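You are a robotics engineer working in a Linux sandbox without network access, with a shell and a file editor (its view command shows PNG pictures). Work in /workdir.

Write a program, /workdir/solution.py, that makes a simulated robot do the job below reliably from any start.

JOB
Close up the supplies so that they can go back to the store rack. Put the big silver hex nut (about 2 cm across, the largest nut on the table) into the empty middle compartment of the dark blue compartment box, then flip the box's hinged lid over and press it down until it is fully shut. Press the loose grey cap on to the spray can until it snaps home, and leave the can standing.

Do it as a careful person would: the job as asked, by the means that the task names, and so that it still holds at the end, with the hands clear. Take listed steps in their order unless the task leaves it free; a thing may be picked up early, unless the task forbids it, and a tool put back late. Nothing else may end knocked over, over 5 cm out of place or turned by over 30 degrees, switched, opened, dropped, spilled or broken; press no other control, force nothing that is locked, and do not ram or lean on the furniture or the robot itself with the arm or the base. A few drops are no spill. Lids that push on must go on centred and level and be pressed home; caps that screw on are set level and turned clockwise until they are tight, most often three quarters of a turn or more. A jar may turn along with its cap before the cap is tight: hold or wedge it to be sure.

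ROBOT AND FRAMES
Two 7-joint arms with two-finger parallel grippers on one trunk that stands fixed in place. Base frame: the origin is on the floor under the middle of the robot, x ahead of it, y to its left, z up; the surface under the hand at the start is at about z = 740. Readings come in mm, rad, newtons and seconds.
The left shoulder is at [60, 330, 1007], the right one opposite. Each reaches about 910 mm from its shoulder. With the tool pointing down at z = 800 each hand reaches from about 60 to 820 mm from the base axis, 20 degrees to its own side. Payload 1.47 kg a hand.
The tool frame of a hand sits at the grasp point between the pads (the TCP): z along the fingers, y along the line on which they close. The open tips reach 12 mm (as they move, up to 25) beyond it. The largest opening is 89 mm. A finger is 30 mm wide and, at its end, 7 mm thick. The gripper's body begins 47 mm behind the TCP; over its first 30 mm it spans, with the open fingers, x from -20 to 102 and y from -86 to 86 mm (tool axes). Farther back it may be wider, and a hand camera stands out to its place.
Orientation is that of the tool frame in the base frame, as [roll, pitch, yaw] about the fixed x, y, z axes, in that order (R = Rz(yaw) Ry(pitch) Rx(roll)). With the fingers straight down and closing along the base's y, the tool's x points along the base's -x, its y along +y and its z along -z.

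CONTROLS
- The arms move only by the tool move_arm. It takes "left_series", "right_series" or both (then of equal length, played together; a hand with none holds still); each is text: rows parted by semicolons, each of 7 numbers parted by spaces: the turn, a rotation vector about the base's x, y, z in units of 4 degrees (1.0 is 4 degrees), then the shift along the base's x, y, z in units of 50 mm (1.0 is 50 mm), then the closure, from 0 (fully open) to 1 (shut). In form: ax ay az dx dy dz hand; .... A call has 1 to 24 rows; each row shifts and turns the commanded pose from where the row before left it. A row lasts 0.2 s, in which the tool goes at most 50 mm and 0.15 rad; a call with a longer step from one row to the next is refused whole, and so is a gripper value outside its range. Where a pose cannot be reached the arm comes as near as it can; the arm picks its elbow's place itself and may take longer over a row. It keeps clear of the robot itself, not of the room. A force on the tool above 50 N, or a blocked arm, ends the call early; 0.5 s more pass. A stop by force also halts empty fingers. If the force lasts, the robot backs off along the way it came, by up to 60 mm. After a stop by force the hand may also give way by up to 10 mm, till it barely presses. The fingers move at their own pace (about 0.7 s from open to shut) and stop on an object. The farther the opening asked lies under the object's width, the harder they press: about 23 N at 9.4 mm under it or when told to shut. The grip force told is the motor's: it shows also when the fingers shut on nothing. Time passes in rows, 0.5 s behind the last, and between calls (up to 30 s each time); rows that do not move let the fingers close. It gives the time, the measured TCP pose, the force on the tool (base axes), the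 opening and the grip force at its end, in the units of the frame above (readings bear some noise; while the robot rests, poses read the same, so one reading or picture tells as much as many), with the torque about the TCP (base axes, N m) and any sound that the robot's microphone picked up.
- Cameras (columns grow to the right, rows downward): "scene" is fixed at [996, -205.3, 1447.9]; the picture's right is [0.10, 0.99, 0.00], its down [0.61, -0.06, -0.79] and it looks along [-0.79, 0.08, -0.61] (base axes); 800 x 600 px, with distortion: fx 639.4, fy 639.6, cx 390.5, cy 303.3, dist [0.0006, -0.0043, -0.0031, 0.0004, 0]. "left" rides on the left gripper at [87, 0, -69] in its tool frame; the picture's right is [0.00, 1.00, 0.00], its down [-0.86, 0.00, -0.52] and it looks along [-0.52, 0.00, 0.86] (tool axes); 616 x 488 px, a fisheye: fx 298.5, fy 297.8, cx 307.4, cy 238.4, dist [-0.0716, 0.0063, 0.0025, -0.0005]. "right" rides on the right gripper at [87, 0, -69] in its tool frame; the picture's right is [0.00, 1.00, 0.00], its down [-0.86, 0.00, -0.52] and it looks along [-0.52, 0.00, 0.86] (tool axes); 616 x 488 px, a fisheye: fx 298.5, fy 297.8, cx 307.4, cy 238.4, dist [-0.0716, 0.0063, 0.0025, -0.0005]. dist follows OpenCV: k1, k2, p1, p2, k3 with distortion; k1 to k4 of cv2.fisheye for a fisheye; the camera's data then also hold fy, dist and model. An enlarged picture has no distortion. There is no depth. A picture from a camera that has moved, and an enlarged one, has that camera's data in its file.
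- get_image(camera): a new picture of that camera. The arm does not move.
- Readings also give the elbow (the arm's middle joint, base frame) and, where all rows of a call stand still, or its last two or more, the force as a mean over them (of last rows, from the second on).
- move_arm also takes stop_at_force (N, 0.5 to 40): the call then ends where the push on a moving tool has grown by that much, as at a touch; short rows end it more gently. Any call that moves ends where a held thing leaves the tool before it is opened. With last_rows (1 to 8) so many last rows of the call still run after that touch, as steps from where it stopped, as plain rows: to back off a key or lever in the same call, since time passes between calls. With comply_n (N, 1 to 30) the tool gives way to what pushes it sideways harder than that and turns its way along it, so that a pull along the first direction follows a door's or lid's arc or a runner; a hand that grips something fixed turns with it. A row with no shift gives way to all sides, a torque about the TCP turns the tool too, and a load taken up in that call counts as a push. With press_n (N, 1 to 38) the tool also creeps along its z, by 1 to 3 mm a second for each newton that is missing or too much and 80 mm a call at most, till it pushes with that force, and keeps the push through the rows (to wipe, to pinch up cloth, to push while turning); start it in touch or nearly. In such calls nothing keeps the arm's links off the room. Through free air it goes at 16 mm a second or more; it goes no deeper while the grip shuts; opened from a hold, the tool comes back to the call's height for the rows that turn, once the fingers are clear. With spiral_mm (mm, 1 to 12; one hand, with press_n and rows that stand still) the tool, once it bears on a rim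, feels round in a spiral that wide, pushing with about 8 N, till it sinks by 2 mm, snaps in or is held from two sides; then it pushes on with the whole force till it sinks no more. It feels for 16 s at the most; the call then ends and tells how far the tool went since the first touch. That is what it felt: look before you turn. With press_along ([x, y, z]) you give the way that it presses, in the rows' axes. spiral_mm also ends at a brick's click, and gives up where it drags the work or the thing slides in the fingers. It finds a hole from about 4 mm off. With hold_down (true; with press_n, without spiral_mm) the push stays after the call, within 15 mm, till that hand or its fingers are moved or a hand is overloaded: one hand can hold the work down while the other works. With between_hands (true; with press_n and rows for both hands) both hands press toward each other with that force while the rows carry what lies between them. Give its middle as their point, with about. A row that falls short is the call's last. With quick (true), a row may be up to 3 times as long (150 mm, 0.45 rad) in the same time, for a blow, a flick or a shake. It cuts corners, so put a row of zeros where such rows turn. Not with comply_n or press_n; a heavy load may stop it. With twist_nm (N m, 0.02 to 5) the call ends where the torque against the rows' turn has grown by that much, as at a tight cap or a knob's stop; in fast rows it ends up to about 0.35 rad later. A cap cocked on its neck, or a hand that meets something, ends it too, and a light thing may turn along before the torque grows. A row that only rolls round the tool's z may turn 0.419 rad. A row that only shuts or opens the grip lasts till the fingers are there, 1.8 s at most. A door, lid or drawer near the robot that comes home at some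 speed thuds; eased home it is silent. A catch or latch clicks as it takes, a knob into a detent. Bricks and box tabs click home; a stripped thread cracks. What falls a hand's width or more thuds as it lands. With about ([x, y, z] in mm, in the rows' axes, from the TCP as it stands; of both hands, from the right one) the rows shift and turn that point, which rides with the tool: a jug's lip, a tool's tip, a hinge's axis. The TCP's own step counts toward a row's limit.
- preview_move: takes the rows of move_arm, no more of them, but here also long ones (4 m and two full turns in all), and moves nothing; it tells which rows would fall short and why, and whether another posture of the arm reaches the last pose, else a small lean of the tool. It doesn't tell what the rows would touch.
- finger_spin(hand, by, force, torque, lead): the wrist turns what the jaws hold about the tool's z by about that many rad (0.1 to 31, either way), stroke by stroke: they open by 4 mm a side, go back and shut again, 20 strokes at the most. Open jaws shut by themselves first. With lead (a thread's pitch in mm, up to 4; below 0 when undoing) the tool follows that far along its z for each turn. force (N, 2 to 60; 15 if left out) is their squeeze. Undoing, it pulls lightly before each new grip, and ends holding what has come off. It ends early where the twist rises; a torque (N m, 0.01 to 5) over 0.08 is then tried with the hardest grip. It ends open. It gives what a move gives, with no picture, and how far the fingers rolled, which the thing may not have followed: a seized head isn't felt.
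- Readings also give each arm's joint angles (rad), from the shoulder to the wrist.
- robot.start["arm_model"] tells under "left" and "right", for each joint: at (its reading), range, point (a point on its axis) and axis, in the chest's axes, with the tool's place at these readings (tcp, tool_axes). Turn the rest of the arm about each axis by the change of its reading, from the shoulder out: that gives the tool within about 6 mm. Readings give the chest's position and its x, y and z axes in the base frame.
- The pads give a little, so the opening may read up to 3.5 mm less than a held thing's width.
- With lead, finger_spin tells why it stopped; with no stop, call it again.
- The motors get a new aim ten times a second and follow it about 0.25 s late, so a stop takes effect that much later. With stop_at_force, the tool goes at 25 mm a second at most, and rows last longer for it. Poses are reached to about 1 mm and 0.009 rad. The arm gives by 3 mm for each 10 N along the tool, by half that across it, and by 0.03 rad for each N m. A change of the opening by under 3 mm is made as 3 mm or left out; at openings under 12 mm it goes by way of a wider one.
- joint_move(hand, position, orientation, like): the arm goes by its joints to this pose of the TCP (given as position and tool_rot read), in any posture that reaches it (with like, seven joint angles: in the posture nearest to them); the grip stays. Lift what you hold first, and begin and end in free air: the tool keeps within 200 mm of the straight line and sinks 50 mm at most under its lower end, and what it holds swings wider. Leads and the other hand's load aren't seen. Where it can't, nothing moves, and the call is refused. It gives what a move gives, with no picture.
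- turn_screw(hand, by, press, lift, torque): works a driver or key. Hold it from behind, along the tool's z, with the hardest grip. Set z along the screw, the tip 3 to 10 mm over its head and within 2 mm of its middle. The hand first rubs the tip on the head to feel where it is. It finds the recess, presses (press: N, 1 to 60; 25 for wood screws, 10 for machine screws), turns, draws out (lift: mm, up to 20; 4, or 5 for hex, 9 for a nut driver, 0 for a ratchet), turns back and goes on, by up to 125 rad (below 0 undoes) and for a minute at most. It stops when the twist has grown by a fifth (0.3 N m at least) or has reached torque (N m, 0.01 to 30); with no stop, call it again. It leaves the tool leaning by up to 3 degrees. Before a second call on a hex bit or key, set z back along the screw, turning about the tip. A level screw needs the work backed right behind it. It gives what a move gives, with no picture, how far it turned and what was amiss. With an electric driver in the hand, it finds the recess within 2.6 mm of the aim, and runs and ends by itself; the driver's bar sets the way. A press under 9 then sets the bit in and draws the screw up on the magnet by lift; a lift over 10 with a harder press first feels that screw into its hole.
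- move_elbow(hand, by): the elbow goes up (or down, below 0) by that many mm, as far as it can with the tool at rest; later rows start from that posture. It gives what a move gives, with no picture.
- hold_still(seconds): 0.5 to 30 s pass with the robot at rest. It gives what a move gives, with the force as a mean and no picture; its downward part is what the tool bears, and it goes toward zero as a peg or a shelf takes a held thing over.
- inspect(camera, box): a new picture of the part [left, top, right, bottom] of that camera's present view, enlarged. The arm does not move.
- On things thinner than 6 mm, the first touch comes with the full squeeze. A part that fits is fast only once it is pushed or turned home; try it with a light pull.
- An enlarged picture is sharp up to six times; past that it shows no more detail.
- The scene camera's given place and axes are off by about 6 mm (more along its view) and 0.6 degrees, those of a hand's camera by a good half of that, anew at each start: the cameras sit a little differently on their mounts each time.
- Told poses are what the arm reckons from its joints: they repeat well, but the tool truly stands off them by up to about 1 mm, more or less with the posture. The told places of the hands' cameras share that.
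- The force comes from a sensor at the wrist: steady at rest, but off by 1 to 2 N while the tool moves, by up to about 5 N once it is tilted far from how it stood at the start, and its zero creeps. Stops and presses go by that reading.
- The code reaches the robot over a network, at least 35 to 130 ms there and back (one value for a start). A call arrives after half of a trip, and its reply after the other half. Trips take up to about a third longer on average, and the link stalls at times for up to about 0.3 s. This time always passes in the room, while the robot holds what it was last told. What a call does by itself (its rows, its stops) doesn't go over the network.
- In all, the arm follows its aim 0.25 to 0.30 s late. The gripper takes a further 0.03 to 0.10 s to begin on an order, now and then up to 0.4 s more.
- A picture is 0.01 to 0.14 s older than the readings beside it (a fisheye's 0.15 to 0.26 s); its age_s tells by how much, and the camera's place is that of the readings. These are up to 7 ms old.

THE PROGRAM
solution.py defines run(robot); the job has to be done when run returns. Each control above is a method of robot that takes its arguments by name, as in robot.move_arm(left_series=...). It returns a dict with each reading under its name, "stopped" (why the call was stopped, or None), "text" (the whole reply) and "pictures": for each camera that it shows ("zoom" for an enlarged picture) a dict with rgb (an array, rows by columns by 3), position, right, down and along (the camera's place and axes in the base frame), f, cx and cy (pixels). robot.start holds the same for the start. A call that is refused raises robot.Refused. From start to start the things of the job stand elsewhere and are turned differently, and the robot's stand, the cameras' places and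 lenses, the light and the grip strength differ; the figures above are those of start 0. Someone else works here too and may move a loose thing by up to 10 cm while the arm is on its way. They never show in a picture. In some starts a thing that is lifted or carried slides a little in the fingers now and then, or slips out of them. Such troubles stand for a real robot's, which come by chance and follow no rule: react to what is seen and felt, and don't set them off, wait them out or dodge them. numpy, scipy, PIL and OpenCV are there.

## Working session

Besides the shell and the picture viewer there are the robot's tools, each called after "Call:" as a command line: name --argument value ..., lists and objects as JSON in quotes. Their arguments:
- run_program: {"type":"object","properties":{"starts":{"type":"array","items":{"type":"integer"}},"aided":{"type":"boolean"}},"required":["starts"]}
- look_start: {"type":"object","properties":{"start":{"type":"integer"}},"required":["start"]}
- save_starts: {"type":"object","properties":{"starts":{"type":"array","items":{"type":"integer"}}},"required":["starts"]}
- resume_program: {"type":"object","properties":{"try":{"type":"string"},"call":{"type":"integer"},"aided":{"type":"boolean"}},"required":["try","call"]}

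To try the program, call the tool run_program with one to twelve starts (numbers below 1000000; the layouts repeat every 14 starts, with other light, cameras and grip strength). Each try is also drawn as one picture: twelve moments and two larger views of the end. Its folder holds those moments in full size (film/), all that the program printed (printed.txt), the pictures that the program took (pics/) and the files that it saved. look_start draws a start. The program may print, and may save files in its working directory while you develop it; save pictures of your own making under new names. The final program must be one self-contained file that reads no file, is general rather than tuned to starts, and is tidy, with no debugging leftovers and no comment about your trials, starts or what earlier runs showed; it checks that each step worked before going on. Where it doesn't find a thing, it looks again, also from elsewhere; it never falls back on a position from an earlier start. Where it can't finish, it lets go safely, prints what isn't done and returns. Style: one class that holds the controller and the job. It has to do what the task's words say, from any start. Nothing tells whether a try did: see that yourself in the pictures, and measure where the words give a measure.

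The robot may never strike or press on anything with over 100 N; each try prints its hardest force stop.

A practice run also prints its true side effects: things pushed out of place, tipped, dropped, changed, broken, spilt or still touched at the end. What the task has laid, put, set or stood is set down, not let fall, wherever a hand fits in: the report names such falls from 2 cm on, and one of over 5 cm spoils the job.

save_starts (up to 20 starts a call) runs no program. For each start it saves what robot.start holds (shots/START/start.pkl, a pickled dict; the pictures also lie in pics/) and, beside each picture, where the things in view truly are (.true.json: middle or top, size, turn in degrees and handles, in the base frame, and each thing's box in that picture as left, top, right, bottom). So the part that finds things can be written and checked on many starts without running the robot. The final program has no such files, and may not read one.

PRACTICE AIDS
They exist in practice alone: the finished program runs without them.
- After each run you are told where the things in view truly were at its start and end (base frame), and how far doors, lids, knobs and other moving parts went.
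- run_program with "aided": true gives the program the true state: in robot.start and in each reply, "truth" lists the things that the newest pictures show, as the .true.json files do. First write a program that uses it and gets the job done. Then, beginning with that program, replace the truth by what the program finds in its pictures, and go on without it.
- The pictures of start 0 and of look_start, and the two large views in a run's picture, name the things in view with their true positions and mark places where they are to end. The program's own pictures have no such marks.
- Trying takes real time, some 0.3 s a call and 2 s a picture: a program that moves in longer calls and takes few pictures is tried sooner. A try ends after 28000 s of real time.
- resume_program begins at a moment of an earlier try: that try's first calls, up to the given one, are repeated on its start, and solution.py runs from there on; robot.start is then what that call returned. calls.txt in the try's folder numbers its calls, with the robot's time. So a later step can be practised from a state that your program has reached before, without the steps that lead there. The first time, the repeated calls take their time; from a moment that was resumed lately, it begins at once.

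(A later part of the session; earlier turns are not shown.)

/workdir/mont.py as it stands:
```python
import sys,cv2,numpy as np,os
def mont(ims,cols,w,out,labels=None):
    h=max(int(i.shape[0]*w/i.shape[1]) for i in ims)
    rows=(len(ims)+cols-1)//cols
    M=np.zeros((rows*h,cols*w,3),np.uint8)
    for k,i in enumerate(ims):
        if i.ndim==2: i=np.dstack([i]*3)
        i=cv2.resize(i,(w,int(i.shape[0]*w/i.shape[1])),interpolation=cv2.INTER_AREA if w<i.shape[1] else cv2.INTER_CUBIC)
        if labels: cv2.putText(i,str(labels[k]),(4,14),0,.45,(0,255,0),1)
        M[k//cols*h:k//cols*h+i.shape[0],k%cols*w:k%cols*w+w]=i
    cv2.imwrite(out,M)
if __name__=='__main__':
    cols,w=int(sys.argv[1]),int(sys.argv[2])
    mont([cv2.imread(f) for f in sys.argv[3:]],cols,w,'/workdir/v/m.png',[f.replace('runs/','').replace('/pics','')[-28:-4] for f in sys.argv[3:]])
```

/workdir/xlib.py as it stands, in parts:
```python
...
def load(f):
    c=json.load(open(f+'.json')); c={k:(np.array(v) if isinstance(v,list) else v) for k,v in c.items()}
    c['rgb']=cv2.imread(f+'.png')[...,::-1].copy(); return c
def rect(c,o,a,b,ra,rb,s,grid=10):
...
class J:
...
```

Call:
save_starts --starts '[60,61,62,63,64,65,66,67,68,69,70,71,72,73,74,75,76,77,78,79]'

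```text
shots/60: start.pkl, pics/000_scene.true.json, pics/000_right.true.json, pics/000_left.true.json
shots/61: start.pkl, pics/000_scene.true.json, pics/000_right.true.json, pics/000_left.true.json
shots/62: start.pkl, pics/000_scene.true.json, pics/000_right.true.json, pics/000_left.true.json
shots/63: start.pkl, pics/000_scene.true.json, pics/000_right.true.json, pics/000_left.true.json
shots/64: start.pkl, pics/000_scene.true.json, pics/000_right.true.json, pics/000_left.true.json
shots/65: start.pkl, pics/000_scene.true.json, pics/000_right.true.json, pics/000_left.true.json
shots/66: start.pkl, pics/000_scene.true.json, pics/000_right.true.json, pics/000_left.true.json
shots/67: start.pkl, pics/000_scene.true.json, pics/000_right.true.json, pics/000_left.true.json
shots/68: start.pkl, pics/000_scene.true.json, pics/000_right.true.json, pics/000_left.true.json
shots/69: start.pkl, pics/000_scene.true.json, pics/000_right.true.json, pics/000_left.true.json
shots/70: start.pkl, pics/000_scene.true.json, pics/000_right.true.json, pics/000_left.true.json
shots/71: start.pkl, pics/000_scene.true.json, pics/000_right.true.json, pics/000_left.true.json
shots/72: start.pkl, pics/000_scene.true.json, pics/000_right.true.json, pics/000_left.true.json
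shots/73: start.pkl, pics/000_scene.true.json, pics/000_right.true.json, pics/000_left.true.json
shots/74: start.pkl, pics/000_scene.true.json, pics/000_right.true.json, pics/000_left.true.json
shots/75: start.pkl, pics/000_scene.true.json, pics/000_right.true.json, pics/000_left.true.json
shots/76: start.pkl, pics/000_scene.true.json, pics/000_right.true.json, pics/000_left.true.json
shots/77: start.pkl, pics/000_scene.true.json, pics/000_right.true.json, pics/000_left.true.json
shots/78: start.pkl, pics/000_scene.true.json, pics/000_right.true.json, pics/000_left.true.json
shots/79: start.pkl, pics/000_scene.true.json, pics/000_right.true.json, pics/000_left.true.json
```

```bash
cd /workdir && cat > t.py <<'EOF'
from xlib import *
from mont import mont
L=pickle.load(open('runs/003_start1/log.pkl','rb'))
l=[l for l in L if l['tag']=='canz'][0]
print(l['position'])
a=rect(l,[313,182,740],[1,0,0],[0,0,-1],(-40,40),(-190,-130),10,grid=5)
L=pickle.load(open('runs/005_start1/log.pkl','rb'))
by=np.radians(-60.4);u=np.array([np.cos(by),np.sin(by),0]);v=np.array([-u[1],u[0],0])
l=[l for l in L if l['tag']=='boxz'][0]
b=rect(l,[307,-351,766],u,v,(-100,100),(-75,75),4)
l=[l for l in L if l['tag']=='shutz'][0]
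c=rect(l,[310,-351,768],u,v,(-100,100),(-75,75),4)
# open-finger silhouette
P=[l for l in L if l['cam']=='left' and l['tag'] in('t','cap','done')]
P=[P[0]]+[l for l in P if l['tag']!='t']
m=np.max([l['rgb'] for l in P],0)
d=cv2.resize(m[250:488,0:317,::-1],None,fx=2.52,fy=2.52,interpolation=cv2.INTER_CUBIC)
d=(255*(d/255.)**.6).astype(np.uint8)
mont([a,b,c,d],2,800,'v/m.png')
EOF
python3 t.py
```

```text
[314.8 -50.5 886.7]
```

View /workdir/v/m.png

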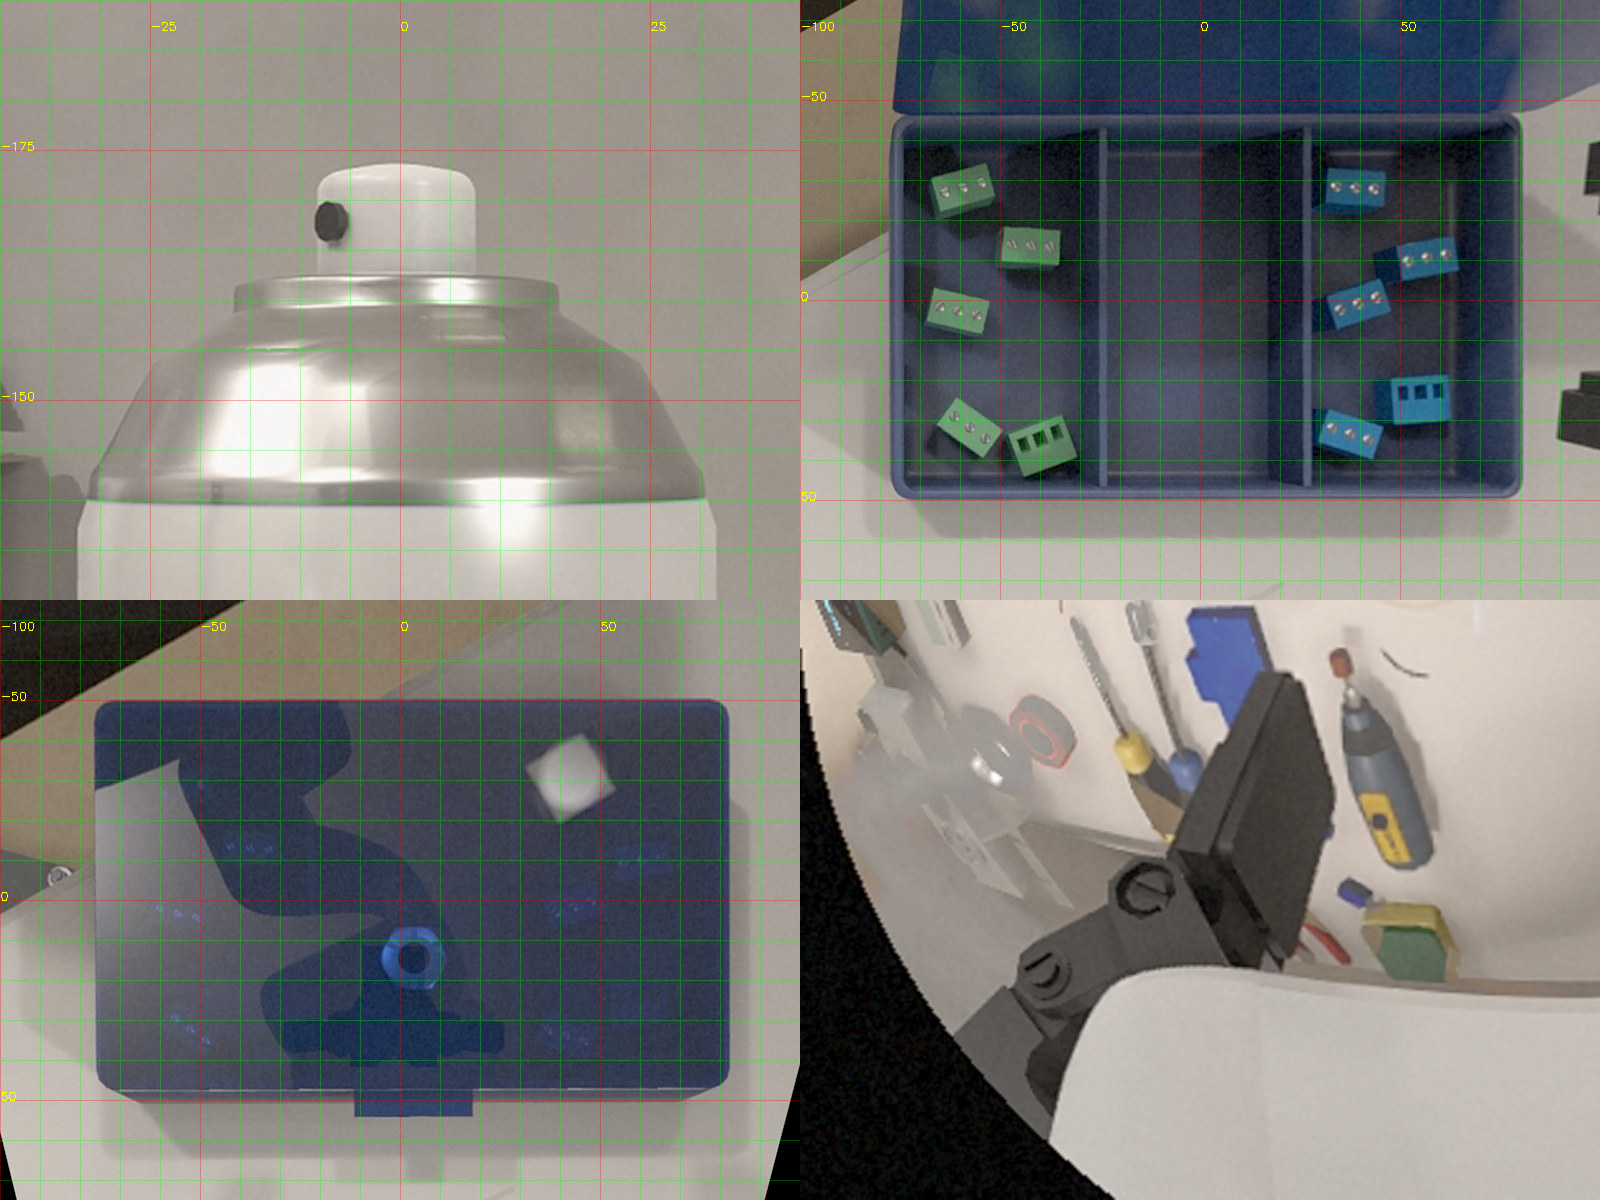

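```bash
mkdir -p /workdir/src && cd /workdir && cat > src/a_head.py <<'EOF'
"""Close up the supplies: nut into the box, lid shut, cap on to the spray can.

Lengths are in mm, angles in rad, and places in the base frame unless noted.
Things are found by fitting the outlines of their known shapes to the pictures.
"""
import itertools

import cv2
import numpy as np
from scipy import ndimage
from scipy.optimize import least_squares
from scipy.spatial.transform import Rotation

TABLE = 740.0
AREA = (120, 700, -680, 560)          # part of the table that is searched: x0, x1, y0, y1
UP = np.array([0.0, 0.0, 1.0])
HANDS = ("left", "right")
OPEN = 89.0
LENS = np.array([87.0, 0.0, -69.0])   # a hand's camera in its tool frame

BOX_LENGTH, BOX_WIDTH, BOX_HEIGHT, BOX_FLOOR = 160.0, 98.0, 26.0, 4.0
DIVIDER, HINGE_HEIGHT, LID_REACH = 26.0, 27.5, 104.0
LID_UPRIGHT = np.radians(91.5)
NUT_FLATS, NUT_HEIGHT, NUT_BORE = 16.0, 8.0, 4.2
CAP_RADIUS, CAP_HEIGHT = 33.0, 51.0
CAN_RADIUS, CAN_HEIGHT, CAN_SEAT = 33.0, 179.0, 147.0


class CloseUpSupplies:
    """The controller and the job. A step that cannot be done raises RuntimeError."""

EOF
cat > src/c_shapes.py <<'EOF'
    # ------------------------------------------------------------------ shapes
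    # A shape is a list of convex parts, each given by its corner points.

    @staticmethod
    def turn(yaw):
        c, s = np.cos(yaw), np.sin(yaw)
        return np.array([[c, -s, 0], [s, c, 0], [0, 0, 1]])

    @staticmethod
    def rings(profile, count=48):
        """Points on circles about the z axis, one circle for each (radius, height)."""
        a = np.arange(count) * 2 * np.pi / count
        return np.vstack([np.c_[r * np.cos(a), r * np.sin(a), np.full(count, z)]
                          for r, z in profile])

    @staticmethod
    def lattice(*axes):
        return np.stack(np.meshgrid(*axes, indexing="ij"), -1).reshape(-1, len(axes)).astype(float)

    def on_box(self, box, points):
        """From the box's frame (x along the hinge, y from hinge to catch) to the base frame."""
        return np.asarray(points, float) @ self.turn(box[2]).T + [box[0], box[1], TABLE]

    def on_lid(self, box, points):
        """From the lid's frame (x along the hinge, y out from it, z its outer side)."""
        swing = Rotation.from_rotvec([box[3], 0, 0])
        return self.on_box(box, swing.apply(points) + [0, -BOX_WIDTH / 2, HINGE_HEIGHT])

    def box_shape(self, box):
        """box: x, y, yaw, opening angle of the lid."""
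        a, b = BOX_LENGTH / 2, BOX_WIDTH / 2

        def slab(*heights):
            return np.vstack([self.lattice([-a, a], [2.5 - b, b - 2.5], heights),
                              self.lattice([2.5 - a, a - 2.5], [-b, b], heights)])
        return [self.on_box(box, slab(1, BOX_HEIGHT)), self.on_lid(box, slab(-1, 1) + [0, b, 0])]

    def nut_shape(self, nut):
        """nut: x, y, height of its foot, yaw of a corner."""
        corner, flat = NUT_FLATS / np.sqrt(3), NUT_FLATS / 2
        body = np.vstack([self.rings([(corner, 0.7), (corner, NUT_HEIGHT - 0.7)], 6),
                          self.rings([(flat - 0.3, 0), (flat - 0.3, NUT_HEIGHT)], 12)])
        bore = self.rings([(NUT_BORE, NUT_HEIGHT)], 24)
        return [part @ self.turn(nut[3]).T + nut[:3] for part in (body, bore)]

    def can_shape(self, can):
        """can: x, y. The parts are the body, the shoulder, the valve's rim and the nozzle."""
        profiles = ([(33, 1), (32.6, 141), (24.5, 158)], [(31.4, 144), (24.5, 158)],
                    [(16.5, 164), (16.5, 166.5)], [(8, 167), (8, 177)])
        return [self.rings(profile) + [can[0], can[1], TABLE] for profile in profiles]

    def cap_shape(self, cap):
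        """cap: its middle, and the rotation vector (x, y) that tilts it from upright."""
        half = CAP_HEIGHT / 2
        body = self.rings([(CAP_RADIUS, -half), (32.3, half - 4), (31.2, half - 1.3), (28.5, half)])
        return [Rotation.from_rotvec([cap[3], cap[4], 0]).apply(body) + cap[:3]]

    @staticmethod
    def tip_reach(gap):
        """How far the finger tips stand beyond the TCP: they swing on links 55 mm long."""
        return np.sqrt(55.0 ** 2 - (gap / 2 - 9) ** 2) - 30

    def hand_blocks(self, gap):
        """The hand as blocks (lowest and highest corner) in the tool frame; the camera's last."""
        g, t = gap / 2, self.tip_reach(gap)
        side = [(16, g, g + 7, t - 41, t), (8, g + 6, g + 13, t - 41, t - 9),
                (14, g, g + 18, -47, t - 41), (8, g + 10, g + 33, t - 70, t - 48),
                (7, g + 25, 54 + 0.72 * g, -90, t - 62)]
        blocks = [((-x, min(s * y0, s * y1), z0), (x, max(s * y0, s * y1), z1))
                  for x, y0, y1, z0, z1 in side for s in (-1, 1)]
        blocks += [((-28, -52, -80), (28, 52, -47)), ((-38, -53, -200), (38, 53, -80)),
                   ((-58, -18, -121), (-30, 18, -82)),
                   ((30, -6, -128), (85, 6, -88)), ((74, -12, -100), (108, 12, -66))]
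        return np.array(blocks, float)

EOF
cat > src/d_vision.py <<'EOF'
    # ---------------------------------------------------------------- pictures

    @staticmethod
    def project(pic, points):
        """Pixels of points; those that the lens cannot see land far outside the picture."""
        d = np.asarray(points, float) - pic["position"]
        x, y, z = d @ pic["right"], d @ pic["down"], d @ pic["along"]
        k = pic.get("dist")
        r = np.hypot(x, y) + 1e-9
        if pic.get("model") == "fisheye":
            t = np.arctan2(r, z)
            scale = t * np.polyval([*k[::-1], 1], t * t) / r
            u, v, seen = x * scale, y * scale, t < 1.3
        else:
            seen = r < (4 if k is None else 1.5) * z
            u, v = x / np.maximum(z, 1), y / np.maximum(z, 1)
            if k is not None:
                q = u * u + v * v
                gain = 1 + q * (k[0] + q * (k[1] + q * k[4]))
                u, v = (u * gain + 2 * k[2] * u * v + k[3] * (q + 2 * u * u),
                        v * gain + 2 * k[3] * u * v + k[2] * (q + 2 * v * v))
        pixels = np.stack([pic["cx"] + pic["f"] * u, pic["cy"] + pic.get("fy", pic["f"]) * v], -1)
        return np.where(seen[..., None], pixels, -1e4)

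    @staticmethod
    def sample(image, pixels):
        grid = pixels.astype(np.float32).reshape(-1, pixels.shape[-2], 2)
        values = cv2.remap(image, grid, None, cv2.INTER_LINEAR)
        return values.reshape(pixels.shape[:-1] + image.shape[2:])

    @staticmethod
    def scale_at(pic, point):
        """Pixels for each mm at a point."""
        d = point - pic["position"]
        return pic["f"] / (np.linalg.norm(d) if pic.get("model") == "fisheye"
                           else max(d @ pic["along"], 1))

    def cover(self, pic, parts, margin=0):
        """Mask of the pixels that convex parts cover, grown (or shrunk) by a margin."""
        mask = np.zeros(pic["rgb"].shape[:2], np.uint8)
        for part in parts:
            pixels = self.project(pic, part)
            pixels = pixels[pixels[:, 0] > -1e4].round().astype(np.int32)
            if len(pixels) > 2:
                cv2.fillConvexPoly(mask, cv2.convexHull(pixels), 1)
        kernel = np.ones((2 * abs(margin) + 1,) * 2, np.uint8)
        return (cv2.dilate if margin > 0 else cv2.erode)(mask, kernel) > 0

    def develop(self, raw, camera, wide=True):
        """Add to a picture its corrected pose, its free pixels, its colours and its edges."""
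        pic = dict(raw, camera=camera)
        for key in ("position", "right", "down", "along"):
            pic[key] = np.array(raw[key], float)
        rgb = np.asarray(raw["rgb"], np.float32)
        free = np.zeros(rgb.shape[:2], bool)
        free[3:-3, 3:-3] = True
        if pic.get("model") == "fisheye":
            rows, cols = np.indices(free.shape)
            free &= np.hypot(cols - pic["cx"], rows - pic["cy"]) < free.shape[1] / 2 - 8
        if camera in HANDS:
            place, axes = pic["tool"] = self.pose(camera)
            pic.update(self.remount(pic, self.mount[camera]))
            blocks = [self.lattice(*np.linspace(low, high, 6).T) @ axes.T + place
                      for low, high in self.hand_blocks(self.gap(camera))[:-2]]
            free &= ~self.cover(pic, blocks, 4)
        pic["free"] = free.astype(np.float32)
        red, green, blue = np.moveaxis(np.log(cv2.GaussianBlur(rgb, (0, 0), 0.7) + 10), -1, 0)
        if wide and camera not in self.table_tint:
            spots = self.project(pic, self.lattice(range(320, 560, 10), range(-500, 400, 10), [TABLE]))
            spots = spots[self.sample(pic["free"], spots) > 0.5]
            light = self.sample(green, spots)
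            self.table_tint[camera] = np.median(self.sample(blue - red, spots)[light >= np.median(light)])
        pic["light"] = (red + green + blue) / 3
        pic["cool"] = blue - red - self.table_tint[camera]
        pic["green"] = green - (red + blue) / 2
        pic["tones"] = np.dstack([pic["light"], 2.5 * cv2.GaussianBlur(pic["cool"], (0, 0), 0.7)])
        gx, gy = (cv2.Sobel(pic["tones"], cv2.CV_32F, *d) / 8 for d in ((1, 0), (0, 1)))
        power = (gx * gx + gy * gy).sum(-1)
        pic["grain"] = max(float(np.sqrt(np.median(power[free]))), 0.004) if free.any() else 1.0
        weight = pic["free"] / (power + (2.5 * pic["grain"]) ** 2)
        pic["edges"] = np.dstack([(gx * gx - gy * gy).sum(-1) * weight, 2 * (gx * gy).sum(-1) * weight])
        return pic

    @staticmethod
    def remount(pic, mount):
        """A hand camera's pose after a shift and a turn (six values in the tool frame)."""
        axes = pic["tool"][1]
        turn = Rotation.from_rotvec(axes @ mount[3:]).as_matrix()
        moved = {key: turn @ pic[key] for key in ("right", "down", "along")}
        return dict(moved, position=pic["position"] + axes @ mount[:3])

    # ----------------------------------------------------------- outline fitting

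    def outline(self, pic, parts, count, merge=False):
        """Matrices that turn a shape's corners into points on its outline and their tangents.

        With merge, only the outline of all parts together is kept.
        """
        corners = np.vstack(parts)
        sight = corners.mean(0) - pic["position"]
        across = np.cross(pic["down"], sight)
        frame = np.array([across, np.cross(sight, across), sight])
        flat = (corners - pic["position"]) @ (frame.T / np.linalg.norm(frame, axis=1))
        flat = (1000 * flat[:, :2] / np.maximum(flat[:, 2:], 1)).astype(np.float32)
        firsts = np.cumsum([0] + [len(part) for part in parts])
        hulls = [a + cv2.convexHull(flat[a:b], returnPoints=False).ravel()
                 for a, b in zip(firsts, firsts[1:])]
        starts, ends = np.concatenate(hulls), np.concatenate([np.roll(h, -1) for h in hulls])
        run = np.r_[0, np.cumsum(np.linalg.norm(flat[ends] - flat[starts], axis=1))]
        at = np.interp((np.arange(count) + 0.5) / count * run[-1], run, np.arange(len(run)))
        side, share = at.astype(int), at[:, None] % 1
        first, second = (np.arange(len(corners)) == e[side, None] for e in (starts, ends))
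        mix, tangent = first * (1 - share) + second * share, 1.0 * second - first
        if merge:
            outer = [all(cv2.pointPolygonTest(flat[h], (float(u), float(v)), True) < 0.01 for h in hulls)
                     for u, v in mix @ flat]
            mix, tangent = mix[outer], tangent[outer]
        return mix, tangent

    def normals(self, pic, points, tangents):
        """Outward normals, in the picture, of an outline."""
        step = tangents / (np.linalg.norm(tangents, axis=-1, keepdims=True) + 1e-9)
        d = self.project(pic, points + 0.1 * step) - self.project(pic, points)
        return d[..., ::-1] * [1, -1] / (np.linalg.norm(d, axis=-1, keepdims=True) + 1e-12)

    def match(self, pic, name, pose, shifts=np.zeros((1, 3)), count=80):
        """How well a thing's outline agrees with the picture (up to 1), for each shift."""
        parts = self.shapes[name](pose)
        mix, tangent = self.outline(pic, parts, count, merge=name == "box")
        points = mix @ np.vstack(parts)
        normal = self.normals(pic, points, tangent @ np.vstack(parts))
        pixels = self.project(pic, points + shifts[:, None])
        free = self.sample(pic["free"], pixels)
        step = normal * max(2.0, 4 * self.scale_at(pic, points.mean(0)))
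        if name == "box":
            inner, outer = (np.clip(self.sample(pic["cool"], pixels + s) / 0.12 - 2, 0, 1)
                            for s in (-step, step))
            votes = (inner - outer) * free
        else:
            nx, ny = normal.T
            votes = (self.sample(pic["edges"], pixels) * np.c_[nx * nx - ny * ny, 2 * nx * ny]).sum(-1)
        return votes.sum(1) / np.maximum(free.sum(1), 0.7 * len(points))

    def find_edges(self, pic, pixels, normal, reach):
        """Offsets along the normals to the clearest edges within reach, and their weights."""
        steps = np.arange(-int(reach) - 2, int(reach) + 3)
        line = pixels[:, None] + steps[:, None] * normal[:, None]
        along = (normal[:, ::-1] * [1, -1])[:, None]
        profile = np.mean([self.sample(pic["tones"], line + s * along) for s in (-2, -1, 0, 1, 2)], 0)
        slope = np.linalg.norm(profile[:, 2:] - profile[:, :-2], axis=-1) / 2
        before, here, after = slope[:, :-2], slope[:, 1:-1], slope[:, 2:]
        peaks = here * (here >= before) * (here >= after) * (self.sample(pic["free"], line)[:, 2:-2] > 0.9)
        clear = peaks / (peaks + 4 * pic["grain"])
        best = np.arange(len(pixels)), np.argmax(clear * np.exp(-0.4 * (steps[2:-2] / reach) ** 2), 1)
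        fine = (after[best] - before[best]) / (2 * (2 * here[best] - before[best] - after[best]) + 1e-9)
        return steps[2:-2][best[1]] + np.clip(fine, -0.5, 0.5), clear[best] * (peaks[best] > pic["grain"])

    def fit(self, pic, shape, guess, spread, reaches, merge=False):
        """Pull a shape's outline on to the edges. Values with a spread of 0 stay as guessed."""
        guess, spread = np.array(guess, float), np.array(spread, float)
        change = np.zeros(len(guess))
        for reach in reaches:
            parts = shape(guess + change * spread)
            corners = np.vstack(parts)
            reach = max(2.0, reach * self.scale_at(pic, corners.mean(0)))
            mix, tangent = self.outline(pic, parts, 240, merge)
            pixels = self.project(pic, mix @ corners)
            normal = self.normals(pic, mix @ corners, tangent @ corners)
            offset, weight = self.find_edges(pic, pixels, normal, reach)

            def misfit(values):
                moved = self.project(pic, mix @ np.vstack(shape(guess + values * spread))) - pixels
                return np.r_[weight * ((moved * normal).sum(1) - offset) * 5 / reach, 0.5 * values]
            change = least_squares(misfit, change, loss="cauchy", max_nfev=12).x
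        return guess + change * spread

EOF
cat > dev.py <<'EOF'
import glob,pickle,json,numpy as np,cv2,time
from mont import mont
def source(): return ''.join(open(f).read() for f in sorted(glob.glob('/workdir/src/*.py')))
exec(source())
C=CloseUpSupplies
from scipy.spatial.transform import Rotation
class Off(C):
    def __init__(s,st):
        s.state=st; s.mount={h:np.zeros(6) for h in HANDS}; s.table_tint={}; s.known={}
        s.shapes={n:getattr(s,n+'_shape') for n in('box','nut','can','cap')}
    def pose(s,h): return np.array(s.state[h+'_position']),Rotation.from_euler('xyz',s.state[h+'_tool_rot']).as_matrix()
    def gap(s,h): return s.state[h+'_finger_gap']
def start(i): return pickle.load(open(f'/workdir/shots/{i}/start.pkl','rb'))
_T={}
def truth(i):
    i%=14
    if i in _T: return _T[i]
    T={}
    for k in range(i,80,14):
        for c in ['scene','left','right']:
            for x in json.load(open(f'/workdir/shots/{k}/pics/000_{c}.true.json'))['things']:
                if 'centre' not in x: continue
                p=x['centre']
                if x['name']=='nut': T['nut']=np.array([p[0],p[1],740,np.radians(x['yaw'])])
                if x['name']=='spray can': T['can']=np.array(p[:2])
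                if x['name']=='lid': T['cap']=np.array([p[0],p[1],765.5,0,0])
                if x['name']=='parts organiser': T['box']=np.array([p[0],p[1],np.radians(x['yaw']),np.radians(91.8)])
    _T[i]=T; return T
def draw(j,pic,items,im=None,col=(0,255,0),n=120):
    if im is None: im=(255*(pic['rgb'][...,::-1]/255.)**.7).astype(np.uint8).copy()
    for name,pose in items:
        parts=j.shapes[name](pose) if isinstance(name,str) else name(pose)
        mix,_=j.outline(pic,parts,n,name=='box')
        for u,v in j.project(pic,mix@np.vstack(parts)): cv2.circle(im,(int(round(u)),int(round(v))),1,col,-1)
    return im
EOF
cat > t.py <<'EOF'
from dev import *
print({i:truth(i).get('cap',[0,0])[:2] for i in range(14)})
# finger edges: learn the geometry
def lines(j,gap,G):
    g,t=gap/2,j.tip_reach(gap)
    seg=[((16,g+G[0],t-36),(16,g+G[1],t-6)),((10,g+1,t+G[2]),(-10,g+1,t+G[3])),((-15,g+G[4],t-6),(-15,g+G[5],t-34))]
    P=[];T=[]
    for a,b in seg:
        for s in(1,-1):
            m=np.array([1,s,1]);P.append(np.linspace(a,b,20)*m);T.append(np.tile((np.array(b)-a)*m*s,(20,1)))
    return np.vstack(P),np.vstack(T)
def calib(j,raw,h,G):
    pic=j.develop(raw,h); pic['free']=np.ones_like(pic['free'])
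    P,T=lines(j,j.gap(h),G);p,R=pic['tool'];P=P@R.T+p;T=T@R.T
    n=-j.normals(pic,P,T)
    sh=j.lattice(*[np.arange(-9,9.1,.75)]*3)
    px=j.project(pic,P-(sh@R.T)[:,None])
    a,b=j.sample(pic['light'],px-2*n),j.sample(pic['light'],px+2*n)
    sc=(np.clip(b-a,-.1,.5)*(a<np.log(75))).mean(1)
    m=np.r_[sh[sc.argmax()],0,0,0];sp=np.array([4,4,4,.004,.004,.004])
    for reach in(3,2):
        q=dict(pic,**j.remount(pic,m));px=j.project(q,P);off,w=j.find_edges(q,px,n,reach)
        w=w*(j.sample(pic['light'],px+3*n)-j.sample(pic['light'],px-3*n)>.5)
        f=lambda x:((j.project(dict(pic,**j.remount(pic,x*sp)),P)-px)*n).sum(1)-off
        m=least_squares(lambda x:np.r_[w*f(x)*2,x],m/sp,loss='soft_l1').x*sp
    return m,sc.max(),f(m/sp),w
G=np.array([6.5,6.5,0,0,0,0.])
M=[];Rr=[];W=[]
for i in range(40):
    j=Off(start(i))
    for h in HANDS:
        m,s,r,w=calib(j,j.state['pictures'][h],h,G);M.append(np.r_[m[:3],np.degrees(m[3:]),s,(w>0).mean()]);Rr.append(r);W.append(w)
M=np.array(M);np.set_printoptions(precision=2,suppress=True,linewidth=200)
print(M[:8],M.mean(0),M.std(0),M.min(0),M.max(0),sep='\n')
Rr=np.array(Rr);W=np.array(W)>0
print(((Rr*W).sum(0)/(W.sum(0)+1e-9)).reshape(6,20)[:,::2]); print(W.mean(0).reshape(6,20)[:,::2])
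EOF
time python3 t.py
```

```text
{0: array([380., 230.]), 1: array([430., 280.]), 2: [0, 0], 3: array([430., 230.]), 4: array([430., 280.]), 5: array([480., 230.]), 6: array([480., 230.]), 7: array([380., 230.]), 8: array([430., 180.]), 9: array([430., 180.]), 10: array([380., 230.]), 11: array([480., 230.]), 12: array([380., 230.]), 13: array([380., 230.])}
[[-4.16 -2.23 -4.44  0.21  1.81 -0.21  0.44  0.84]
 [ 3.25 -4.26 -5.82 -0.03  0.1  -0.76  0.32  0.47]
 [-3.15 -0.76 -9.9  -0.17  1.8   0.02  0.45  0.87]
 [-0.45 -3.13 -3.84 -0.52  1.1  -0.71  0.38  0.75]
 [-6.52 -2.42  2.57 -0.01  1.78 -0.    0.46  0.92]
 [ 0.78 -0.41 -0.41 -0.07  0.47 -0.22  0.37  0.7 ]
 [-0.32  0.98 -5.12 -0.15  1.79 -0.03  0.43  0.91]
 [-2.78 -0.91  0.44  0.08  1.09 -0.27  0.38  0.78]]
[-2.85 -0.35 -2.26 -0.16  1.53 -0.18  0.41  0.81]
[2.52 1.69 3.73 0.37 0.72 0.37 0.04 0.09]
[ -7.81  -4.26 -14.38  -1.62   0.1   -1.6    0.31   0.47]
[3.74 4.43 7.13 0.39 3.39 0.73 0.48 0.98]
[[-0.39 -0.48 -0.62 -0.74 -0.87  0.08  0.85  0.72  0.69  0.52]
 [-0.28 -0.33 -0.52 -0.57 -0.62  0.29  1.06  0.87  0.77  0.61]
 [ 0.34  0.15  0.1   0.03 -0.   -0.07 -0.07 -0.11 -0.13 -0.16]
 [ 0.24  0.14  0.15  0.07  0.02 -0.04 -0.07 -0.1  -0.15 -0.21]
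 [ 0.5   0.4   0.39  0.25  0.17  0.03 -0.05 -0.05 -0.28 -0.29]
 [ 0.5   0.47  0.41  0.32  0.28  0.19  0.08 -0.07 -0.17 -0.4 ]]
[[0.81 0.74 0.81 0.8  0.86 0.89 0.94 0.97 0.94 0.95]
 [0.75 0.74 0.82 0.81 0.81 0.84 0.84 0.86 0.89 0.9 ]
 [0.8  0.82 0.89 0.91 0.88 0.9  0.89 0.88 0.81 0.84]
 [0.85 0.84 0.85 0.89 0.93 0.93 0.93 0.88 0.86 0.84]
 [0.69 0.66 0.69 0.66 0.49 0.54 0.5  0.54 0.51 0.6 ]
 [0.84 0.8  0.8  0.79 0.79 0.75 0.8  0.82 0.88 0.86]]
real	0m20.726s
user	0m15.344s
sys	0m3.573s
```

```bash
cd /workdir && cat > t.py <<'EOF'
from dev import *
from scipy.sparse import lil_matrix
np.set_printoptions(precision=2,suppress=True,linewidth=200)
def lines(j,gap,G):
    g,t=gap/2,j.tip_reach(gap)
    seg=[((8,g+G[0],t-34),(8,g+G[1],t-16)),((16,g+G[6],t-16),(16,g+G[7],t-6)),((10,g+1,t+G[2]),(-10,g+1,t+G[3])),((-15,g+G[4],t-7),(-15,g+G[5],t-34))]
    P=[];T=[]
    for a,b in seg:
        for s in(1,-1):
            m=np.array([1,s,1]);P.append(np.linspace(a,b,12)*m);T.append(np.tile((np.array(b)-a)*m*s,(12,1)))
    return np.vstack(P),np.vstack(T)
sp=np.array([4,4,4,.003,.003,.003])
def calib(j,raw,h,G):
    pic=j.develop(raw,h); pic['free']=np.ones_like(pic['free'])
    P,T=lines(j,j.gap(h),G);p,R=pic['tool'];P=P@R.T+p;T=T@R.T
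    n=-j.normals(pic,P,T)
    sh=j.lattice(*[np.arange(-9,9.1,.75)]*3)
    px=j.project(pic,P-(sh@R.T)[:,None])
    a,b=j.sample(pic['light'],px-2*n),j.sample(pic['light'],px+2*n)
    sc=(np.clip(b-a,-.1,.5)*(a<np.log(75))).mean(1)
    m=np.r_[sh[sc.argmax()],0,0,0]
    for reach in(3,2,2):
        q=dict(pic,**j.remount(pic,m));px=j.project(q,P);off,w=j.find_edges(q,px,n,reach)
        # edge place in linear brightness
        st=np.linspace(-3,3,25);pr=j.sample(pic['rgb'].astype(np.float32).mean(-1),(px+off[:,None]*n)[:,None]+st[:,None]*n[:,None])
        lo,hi=pr[:,:3].mean(1),pr[:,-3:].mean(1)
        off=off+3-6*np.clip((pr-lo[:,None])/(hi-lo+1e-6)[:,None],0,1).mean(1)
        w=w*(hi>2*lo+10)
        f=lambda x:((j.project(dict(pic,**j.remount(pic,x*sp)),P)-px)*n).sum(1)-off
        m=least_squares(lambda x:np.r_[w*f(x)*2,x],m/sp,loss='soft_l1').x*sp
    small={k:v for k,v in pic.items() if not(isinstance(v,np.ndarray) and v.ndim>1)}
    w=w*(abs(f(m/sp))<.8)
    return m,sc.max(),f(m/sp),w,(small,px+off[:,None]*n,n,w,j.gap(h))
G=np.array([13,13,0,0,0,0.,6.5,6.5])
for it in range(2):
  M=[];Rr=[];W=[];O=[]
  for i in range(80):
    j=Off(start(i))
    for h in HANDS:
        m,s,r,w,o=calib(j,j.state['pictures'][h],h,G)
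        if (w>0).mean()>.55: M.append(np.r_[m[:3],np.degrees(m[3:]),s,(w>0).mean(),j.gap(h)]);Rr.append(r);W.append(w);O.append(o)
  M=np.array(M)
  print(len(M),M.mean(0),M.std(0),M.min(0),M.max(0),sep='\n')
  Rr=np.array(Rr);W=np.array(W)>0
  print(((Rr*W).sum(0)/(W.sum(0)+1e-9)).reshape(8,12)[:,::3].ravel(),np.sqrt((Rr**2*W).sum()/W.sum()))
  # Schur complement for G
  A=np.zeros((8,8));b=np.zeros(8)
  for m,(pic,px,n,w,gap) in zip(M,O):
    def res(x):
        P,_=lines(j,gap,x[6:]);p,R=pic['tool']
        return np.r_[w*4*((j.project(dict(pic,**j.remount(pic,x[:6]*sp)),P@R.T+p)-px)*n).sum(1),x[:6]]
    x=np.r_[np.r_[m[:3],np.radians(m[3:6])]/sp,G];r=res(x);J=np.stack([(res(x+1e-3*e)-r)/1e-3 for e in np.eye(14)],1)
    N=np.eye(len(r))-J[:,:6]@np.linalg.pinv(J[:,:6]);A+=J[:,6:].T@N@J[:,6:];b-=J[:,6:].T@N@r
  G=G+np.linalg.solve(A,b);print('G',G)
EOF
time python3 t.py
```

```text
149
[-1.44 -0.04 -1.24 -0.07  0.53 -0.01  0.44  0.76 88.81]
[2.85 2.15 3.52 0.21 0.3  0.11 0.03 0.1  0.08]
[ -7.53  -7.6  -11.66  -0.73   0.04  -0.4    0.34   0.55  88.7 ]
[ 5.72  5.8   8.3   0.84  1.31  0.25  0.5   0.94 89.  ]
[-0.45 -0.42 -0.42 -0.39 -0.32 -0.29 -0.31 -0.32  0.34  0.32  0.25  0.25  0.41  0.34  0.31  0.27  0.2   0.02 -0.04 -0.08  0.17  0.03 -0.03 -0.02 -0.02 -0.08 -0.17 -0.23  0.17  0.1   0.   -0.13] 0.31878874274605745
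G [14.33 14.2  -0.35 -0.36  0.62  0.57  7.32  7.31]
154
[ 0.51 -0.06 -0.82 -0.06  0.02 -0.    0.44  0.77 88.8 ]
[2.85 2.13 3.5  0.24 0.05 0.11 0.03 0.1  0.08]
[ -5.59  -7.62 -11.18  -0.64  -0.13  -0.29   0.32   0.55  88.7 ]
[ 7.51  5.93  8.31  1.47  0.24  0.44  0.49  0.96 89.  ]
[-0.1  -0.11 -0.09 -0.07 -0.   -0.    0.02 -0.02 -0.01  0.01  0.02  0.03  0.07  0.06  0.05  0.04 -0.03 -0.   -0.03 -0.   -0.01  0.01  0.01  0.05 -0.15 -0.14 -0.13 -0.1   0.05  0.05  0.03  0.02] 0.1989830429520445
G [14.41 14.27  0.53  0.47  0.64  0.58  7.35  7.34]
real	1m13.003s
user	1m0.294s
sys	0m9.580s
```

```bash
cd /workdir && cat > src/e_find.py <<'EOF'
    # ------------------------------------------------------------ finding things

    def likeness(self, pic, name, places):
        """For a grid of places on the table: how much each looks like the thing."""
        step = places[1, 0, 0] - places[0, 0, 0]
        if name == "box":
            pixels = self.project(pic, places + UP * BOX_HEIGHT / 2)
            tinted = (self.sample(pic["cool"], pixels) > 0.3) | (self.sample(pic["green"], pixels) > 0.15)
            tinted = tinted * self.sample(pic["free"], pixels)
            return (ndimage.uniform_filter(tinted, int(90 / step))
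                    - 0.5 * ndimage.uniform_filter(tinted, int(280 / step)))
        if name == "nut":
            pixels = self.project(pic, places + UP * NUT_HEIGHT / 2)
            busy = cv2.morphologyEx(pic["light"], cv2.MORPH_GRADIENT, np.ones((3, 3)))
            busy = self.sample(np.tanh(busy / 0.5) * pic["free"], pixels)
            plain = np.exp(-(self.sample(pic["cool"], pixels) - 0.08) ** 2 / 0.08)
            core = ndimage.uniform_filter(busy * plain, 5)
            ring = self.rings([(21 / step, 0)], 16)[:, :2].round().astype(int)
            return core - np.median([np.roll(busy, tuple(s), (0, 1)) for s in ring], 0) * 1.5
        scores = np.zeros(places.shape[:2])
        for i, j in itertools.product(range(0, len(places), 20), range(0, places.shape[1], 20)):
            tile = places[i:i + 20, j:j + 20]
            middle = tile.mean((0, 1))
            if self.sample(pic["free"], self.project(pic, tile + UP * 40)).any():
                found = self.match(pic, name, self.resting(name, middle), (tile - middle).reshape(-1, 3), 48)
                scores[i:i + 20, j:j + 20] = found.reshape(tile.shape[:2])
        return scores

    @staticmethod
    def resting(name, place):
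        """The pose of a thing that stands at a place as it usually does."""
        rest = {"box": [0, LID_UPRIGHT], "nut": [TABLE, 0], "can": [],
                "cap": [TABLE + CAP_HEIGHT / 2, 0, 0]}
        return np.r_[place[:2], rest[name]]

    def candidates(self, name, pics, count):
        """The likeliest places of a thing by all pictures together, each with its best picture."""
        xs, ys = np.arange(*AREA[:2], 3), np.arange(*AREA[2:], 3)
        places = self.lattice(xs, ys, [TABLE]).reshape(len(xs), len(ys), 3)
        maps = np.array([self.likeness(pic, name, places) for pic in pics])
        spread = ndimage.maximum_filter(maps, (1, 7, 7))
        total = maps.max(0) + spread.mean(0)
        peaks = np.argwhere(total == ndimage.maximum_filter(total, 41 if name == "box" else 15))
        peaks = peaks[np.argsort(-total[tuple(peaks.T)])[:count]]
        return [(self.resting(name, places[i, j]), [pics[k] for k in np.argsort(-spread[:, i, j])], total[i, j])
                for i, j in peaks]

EOF
cat > t.py <<'EOF'
from dev import *
import sys
for i in range(int(sys.argv[1]),int(sys.argv[2])):
    j=Off(start(i));T=truth(i)
    pics=[j.develop(j.state['pictures'][c],c) for c in('scene','left','right')]
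    out=[]
    for n in('box','nut','can','cap'):
        t=time.time();c=j.candidates(n,pics,12)
        if n not in T: T[n]=c[0][0];print(c[0][0])
        ok=[k for k,x in enumerate(c) if np.linalg.norm(x[0][:2]-T[n][:2])<(80 if n=='box' else 25)]
        bad=[x[2] for k,x in enumerate(c) if k not in ok]
        out.append(f"{n} r{ok[0]} {c[ok[0]][2]:.2f}/{bad[0]:.2f} d{np.linalg.norm(c[ok[0]][0][:2]-T[n][:2]):2.0f}" if ok else n+' MISS')
        if i==0: print(time.time()-t)
    print(i,' | '.join(out),flush=True)
EOF
export OMP_NUM_THREADS=1; python3 t.py 0 21 > o1 & python3 t.py 21 42 > o2; wait; cat o1 o2
```

```text
0.029184818267822266
0.10786676406860352
1.39866304397583
1.253993034362793
0 box r0 1.56/0.93 d22 | nut r0 1.31/1.29 d 4 | can r0 1.30/0.68 d 1 | cap r0 1.50/1.33 d 4
1 box r0 1.63/0.88 d18 | nut r1 1.27/1.51 d20 | can r0 1.22/0.68 d 5 | cap r0 1.48/1.13 d 6
[432.  283.  765.5   0.    0. ]
2 box r0 1.42/1.01 d23 | nut r0 1.28/1.15 d 2 | can r0 1.27/0.63 d 8 | cap r0 1.61/1.34 d 0
3 box MISS | nut r0 1.35/1.11 d13 | can r0 1.22/0.65 d15 | cap r0 1.71/1.22 d 7
4 box r0 1.66/0.87 d35 | nut r2 1.04/1.17 d 4 | can r0 1.33/0.70 d13 | cap r0 1.38/1.20 d 4
5 box r0 1.66/1.38 d 5 | nut r0 1.34/1.25 d 4 | can r0 1.16/0.63 d 0 | cap r0 1.53/1.07 d 1
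6 box r0 1.49/1.33 d35 | nut r2 1.20/1.33 d 5 | can r0 1.33/0.68 d 5 | cap r0 1.47/1.21 d 2
7 box r0 1.68/1.10 d17 | nut r1 1.14/1.14 d 6 | can r0 1.13/0.68 d 1 | cap r1 1.04/1.05 d 7
8 box r0 1.69/0.98 d40 | nut r2 1.13/1.22 d14 | can r0 1.15/0.60 d 8 | cap r0 1.43/1.04 d 8
9 box r0 1.56/1.03 d29 | nut r0 1.24/1.19 d 3 | can r0 1.23/0.65 d 2 | cap r0 1.61/1.17 d11
10 box r0 1.63/0.97 d25 | nut r0 1.47/1.24 d13 | can r0 1.39/0.72 d11 | cap r0 1.53/1.14 d11
11 box r0 1.64/1.55 d33 | nut r8 0.96/1.17 d 3 | can r0 1.42/0.57 d 3 | cap r1 1.11/1.15 d 5
12 box r0 1.45/0.93 d29 | nut r5 0.92/1.20 d15 | can r0 1.17/0.65 d 4 | cap r0 1.48/1.04 d 2
13 box r0 1.59/1.20 d28 | nut r4 1.08/1.16 d 7 | can r0 1.04/0.78 d 7 | cap r0 1.56/1.22 d 5
14 box r0 1.56/1.09 d18 | nut r1 1.22/1.24 d 5 | can r0 1.38/0.62 d 4 | cap r0 1.74/1.16 d 5
15 box r0 1.63/0.85 d28 | nut r0 1.25/1.16 d11 | can r0 1.23/0.65 d17 | cap r0 1.60/1.14 d 6
16 box r0 1.61/1.07 d24 | nut r1 1.30/1.44 d 9 | can r0 1.05/0.65 d10 | cap r0 1.54/0.96 d13
17 box r0 1.52/1.05 d17 | nut r0 1.13/1.00 d17 | can r0 1.07/0.63 d18 | cap r0 1.36/1.14 d 6
18 box r0 1.62/0.84 d32 | nut r2 1.06/1.17 d12 | can r0 1.14/0.71 d 8 | cap r0 1.31/1.17 d 4
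19 box r0 1.62/1.42 d20 | nut r1 1.17/1.18 d 4 | can r0 1.24/0.66 d 4 | cap r0 1.59/1.11 d 5
20 box r0 1.45/1.43 d41 | nut r2 1.12/1.24 d14 | can r0 1.45/0.70 d12 | cap r0 1.52/1.26 d13
21 box r0 1.47/0.98 d26 | nut r2 1.08/1.14 d 6 | can r0 1.19/0.69 d 3 | cap r0 1.41/1.24 d 4
22 box r0 1.59/0.90 d25 | nut r2 1.13/1.15 d20 | can r0 1.24/0.65 d 6 | cap r0 1.43/1.07 d 5
23 box r0 1.45/0.92 d34 | nut r2 1.12/1.33 d 5 | can r0 1.21/0.70 d 1 | cap r0 1.53/1.05 d 9
24 box r0 1.71/1.28 d31 | nut r1 1.20/1.23 d 4 | can r0 1.32/0.67 d 6 | cap r0 1.34/1.17 d 6
25 box r0 1.54/1.41 d27 | nut r3 1.09/1.22 d16 | can r0 1.20/0.59 d14 | cap r0 1.28/1.03 d17
26 box r0 1.46/0.93 d34 | nut r1 1.00/1.05 d 0 | can r0 1.25/0.64 d 2 | cap r0 1.42/0.98 d 3
27 box r0 1.44/0.90 d 6 | nut r0 1.15/1.14 d14 | can r0 0.72/0.71 d21 | cap r0 1.31/1.13 d 4
28 box r0 1.55/0.93 d26 | nut r0 1.35/1.16 d11 | can r0 1.33/0.60 d 7 | cap r0 1.50/1.10 d 9
29 box r0 1.61/0.86 d14 | nut r0 1.38/1.07 d10 | can r0 1.25/0.58 d 7 | cap r0 1.49/1.16 d 3
[435.  271.  765.5   0.    0. ]
30 box r0 1.49/1.04 d20 | nut r0 1.19/1.03 d 4 | can r0 0.98/0.70 d 5 | cap r0 1.26/1.08 d 0
31 box r0 1.40/1.00 d23 | nut r0 1.37/1.29 d11 | can r0 1.30/0.61 d14 | cap r0 1.63/1.22 d 6
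32 box r0 1.60/1.02 d21 | nut r4 1.13/1.30 d14 | can r0 1.33/0.64 d 3 | cap r0 1.60/1.32 d 5
33 box r0 1.64/1.34 d25 | nut r0 1.28/1.10 d 1 | can r0 1.35/0.62 d 3 | cap r0 1.51/1.12 d 3
34 box r0 1.45/1.33 d37 | nut r0 1.26/1.21 d 6 | can r0 1.17/0.66 d10 | cap r0 1.48/1.06 d 9
35 box r0 1.59/1.09 d23 | nut r7 0.99/1.18 d 6 | can r0 1.23/0.77 d17 | cap r0 1.34/1.21 d 3
36 box r0 1.67/1.18 d22 | nut r1 1.20/1.23 d 8 | can r0 1.22/0.63 d 2 | cap r0 1.39/1.05 d 4
37 box r0 1.52/1.04 d31 | nut r3 1.07/1.16 d 9 | can r0 1.08/0.74 d 6 | cap r0 1.45/1.09 d10
38 box r0 1.71/1.12 d26 | nut r3 1.04/1.22 d 2 | can r0 1.11/0.70 d 5 | cap r0 1.18/1.11 d 2
39 box r1 1.66/1.69 d41 | nut r8 0.92/1.41 d14 | can r0 1.36/0.55 d 2 | cap r0 1.46/1.07 d 8
40 box r0 1.64/0.93 d 5 | nut r1 1.23/1.23 d13 | can r0 1.29/0.63 d 6 | cap r0 1.42/1.18 d 2
41 box r0 1.65/1.16 d13 | nut r0 1.29/1.26 d13 | can r0 1.14/0.72 d 3 | cap r0 1.70/1.15 d 8
```

```bash
cd /workdir && python3 - <<'EOF'
s=open('src/e_find.py').read()
a=s.index('        if name == "box":');b=s.index('        scores = np.zeros')
s=s[:a]+'''        if name == "box":
            pixels = self.project(pic, places + UP * BOX_HEIGHT / 2)
            tinted = (self.sample(pic["cool"], pixels) > 0.3) | (self.sample(pic["green"], pixels) > 0.15)
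            tinted = tinted * self.sample(pic["free"], pixels)
            cells = self.lattice(*[np.arange(-40, 41) * step] * 2, [0]).reshape(81, 81, 3)
            scores = []
            for yaw in np.radians(range(0, 180, 12)):
                out = (np.abs(cells @ self.turn(yaw))[..., :2] - [BOX_LENGTH / 2, BOX_WIDTH / 2]).max(-1)
                inside, around = out < 0, (out > 8) & (out < 30)
                scores.append(cv2.filter2D(tinted, -1, inside / inside.sum() - 0.5 * around / around.sum()))
            return np.max(scores, 0)
        if name == "nut":
            pixels = self.project(pic, places + UP * NUT_HEIGHT / 2)
            busy = cv2.morphologyEx(pic["light"], cv2.MORPH_GRADIENT, np.ones((3, 3)))
            busy = self.sample(np.tanh(busy / 0.5) * pic["free"], pixels)
            grey = np.exp(-(self.sample(pic["cool"], pixels) - 0.08) ** 2 / 0.08)
            ring = self.rings([(21 / step, 0), (30 / step, 0)], 16)[:, :2].round().astype(int)
            around = np.mean([np.roll(busy, tuple(s), (0, 1)) for s in ring], 0)
            return ndimage.uniform_filter(busy * grey, 5) - around
'''+s[b:]
s=s.replace('41 if name','27 if name')
open('src/e_find.py','w').write(s)
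s=open('src/d_vision.py').read()
s=s.replace('''        return votes.sum(1) /''','''        if name == "cap":
            inner = pixels - step
            votes *= ((np.abs(self.sample(pic["cool"], inner) - 0.2) < 0.16)
                      & (self.sample(pic["light"], inner) > np.median(pic["light"]) - 1.0))
        return votes.sum(1) /''').replace('np.median(pic["light"])','pic["level"]').replace('''        pic["cool"] =''','''        pic["level"] = np.median(pic["light"])
        pic["cool"] =''')
open('src/d_vision.py','w').write(s)
EOF
cat > t.py <<'EOF'
from dev import *
import sys
from multiprocessing import Pool
def one(i):
    j=Off(start(i));T=truth(i);T.setdefault('cap',np.array([430,280.]))
    pics=[j.develop(j.state['pictures'][c],c) for c in('scene','left','right')]
    out={};crops=[]
    for n in('box','nut','can','cap'):
        c=j.candidates(n,pics,12)
        ok=[k for k,x in enumerate(c) if np.linalg.norm(x[0][:2]-T[n][:2])<(60 if n=='box' else 25)]
        bad=[x for k,x in enumerate(c) if k not in ok]
        out[n]=(ok[0],c[ok[0]][2],bad[0][2],np.linalg.norm(c[ok[0]][0][:2]-T[n][:2])) if ok else (99,0,0,0)
        if n=='nut':
            for x in [bad[0]]+[c[k] for k in ok[:1]]:
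                p=x[1][0];u=j.project(p,np.r_[x[0][:2],744]);crops.append(cv2.getRectSubPix(p['rgb'][...,::-1].copy(),(50,50),tuple(u)))
    return out,crops
R=Pool(2).map(one,range(80))
for n in('box','nut','can','cap'):
    A=np.array([r[0][n] for r in R]);print(n,{i:int(a[0]) for i,a in enumerate(A) if a[0]},np.percentile(A[:,1:],[0,50,100],axis=0).round(2).T.tolist())
mont([c for r in R[:30] for c in r[1]],12,100,'v/m.png')
EOF
export OMP_NUM_THREADS=1; time python3 t.py
```

```text
box {} [[1.12, 1.66, 1.9], [0.72, 1.07, 1.62], [1.0, 7.21, 31.26]]
nut {1: 1, 4: 1, 7: 1, 9: 1, 11: 1, 12: 2, 19: 2, 21: 5, 23: 3, 25: 1, 27: 1, 32: 3, 35: 8, 37: 4, 38: 2, 39: 5, 46: 1, 47: 3, 49: 4, 51: 2, 52: 1, 53: 2, 54: 2, 55: 4, 56: 2, 60: 3, 63: 1, 67: 1, 69: 2, 75: 1, 76: 1, 77: 8, 79: 6} [[0.86, 1.16, 1.5], [0.9, 1.14, 1.44], [0.0, 7.62, 20.0]]
can {} [[0.72, 1.24, 1.45], [0.55, 0.66, 0.79], [0.0, 5.39, 21.02]]
cap {} [[0.7, 1.36, 1.73], [0.48, 0.69, 0.97], [1.0, 5.05, 21.19]]
real	2m12.891s
user	4m2.032s
sys	0m1.310s
```

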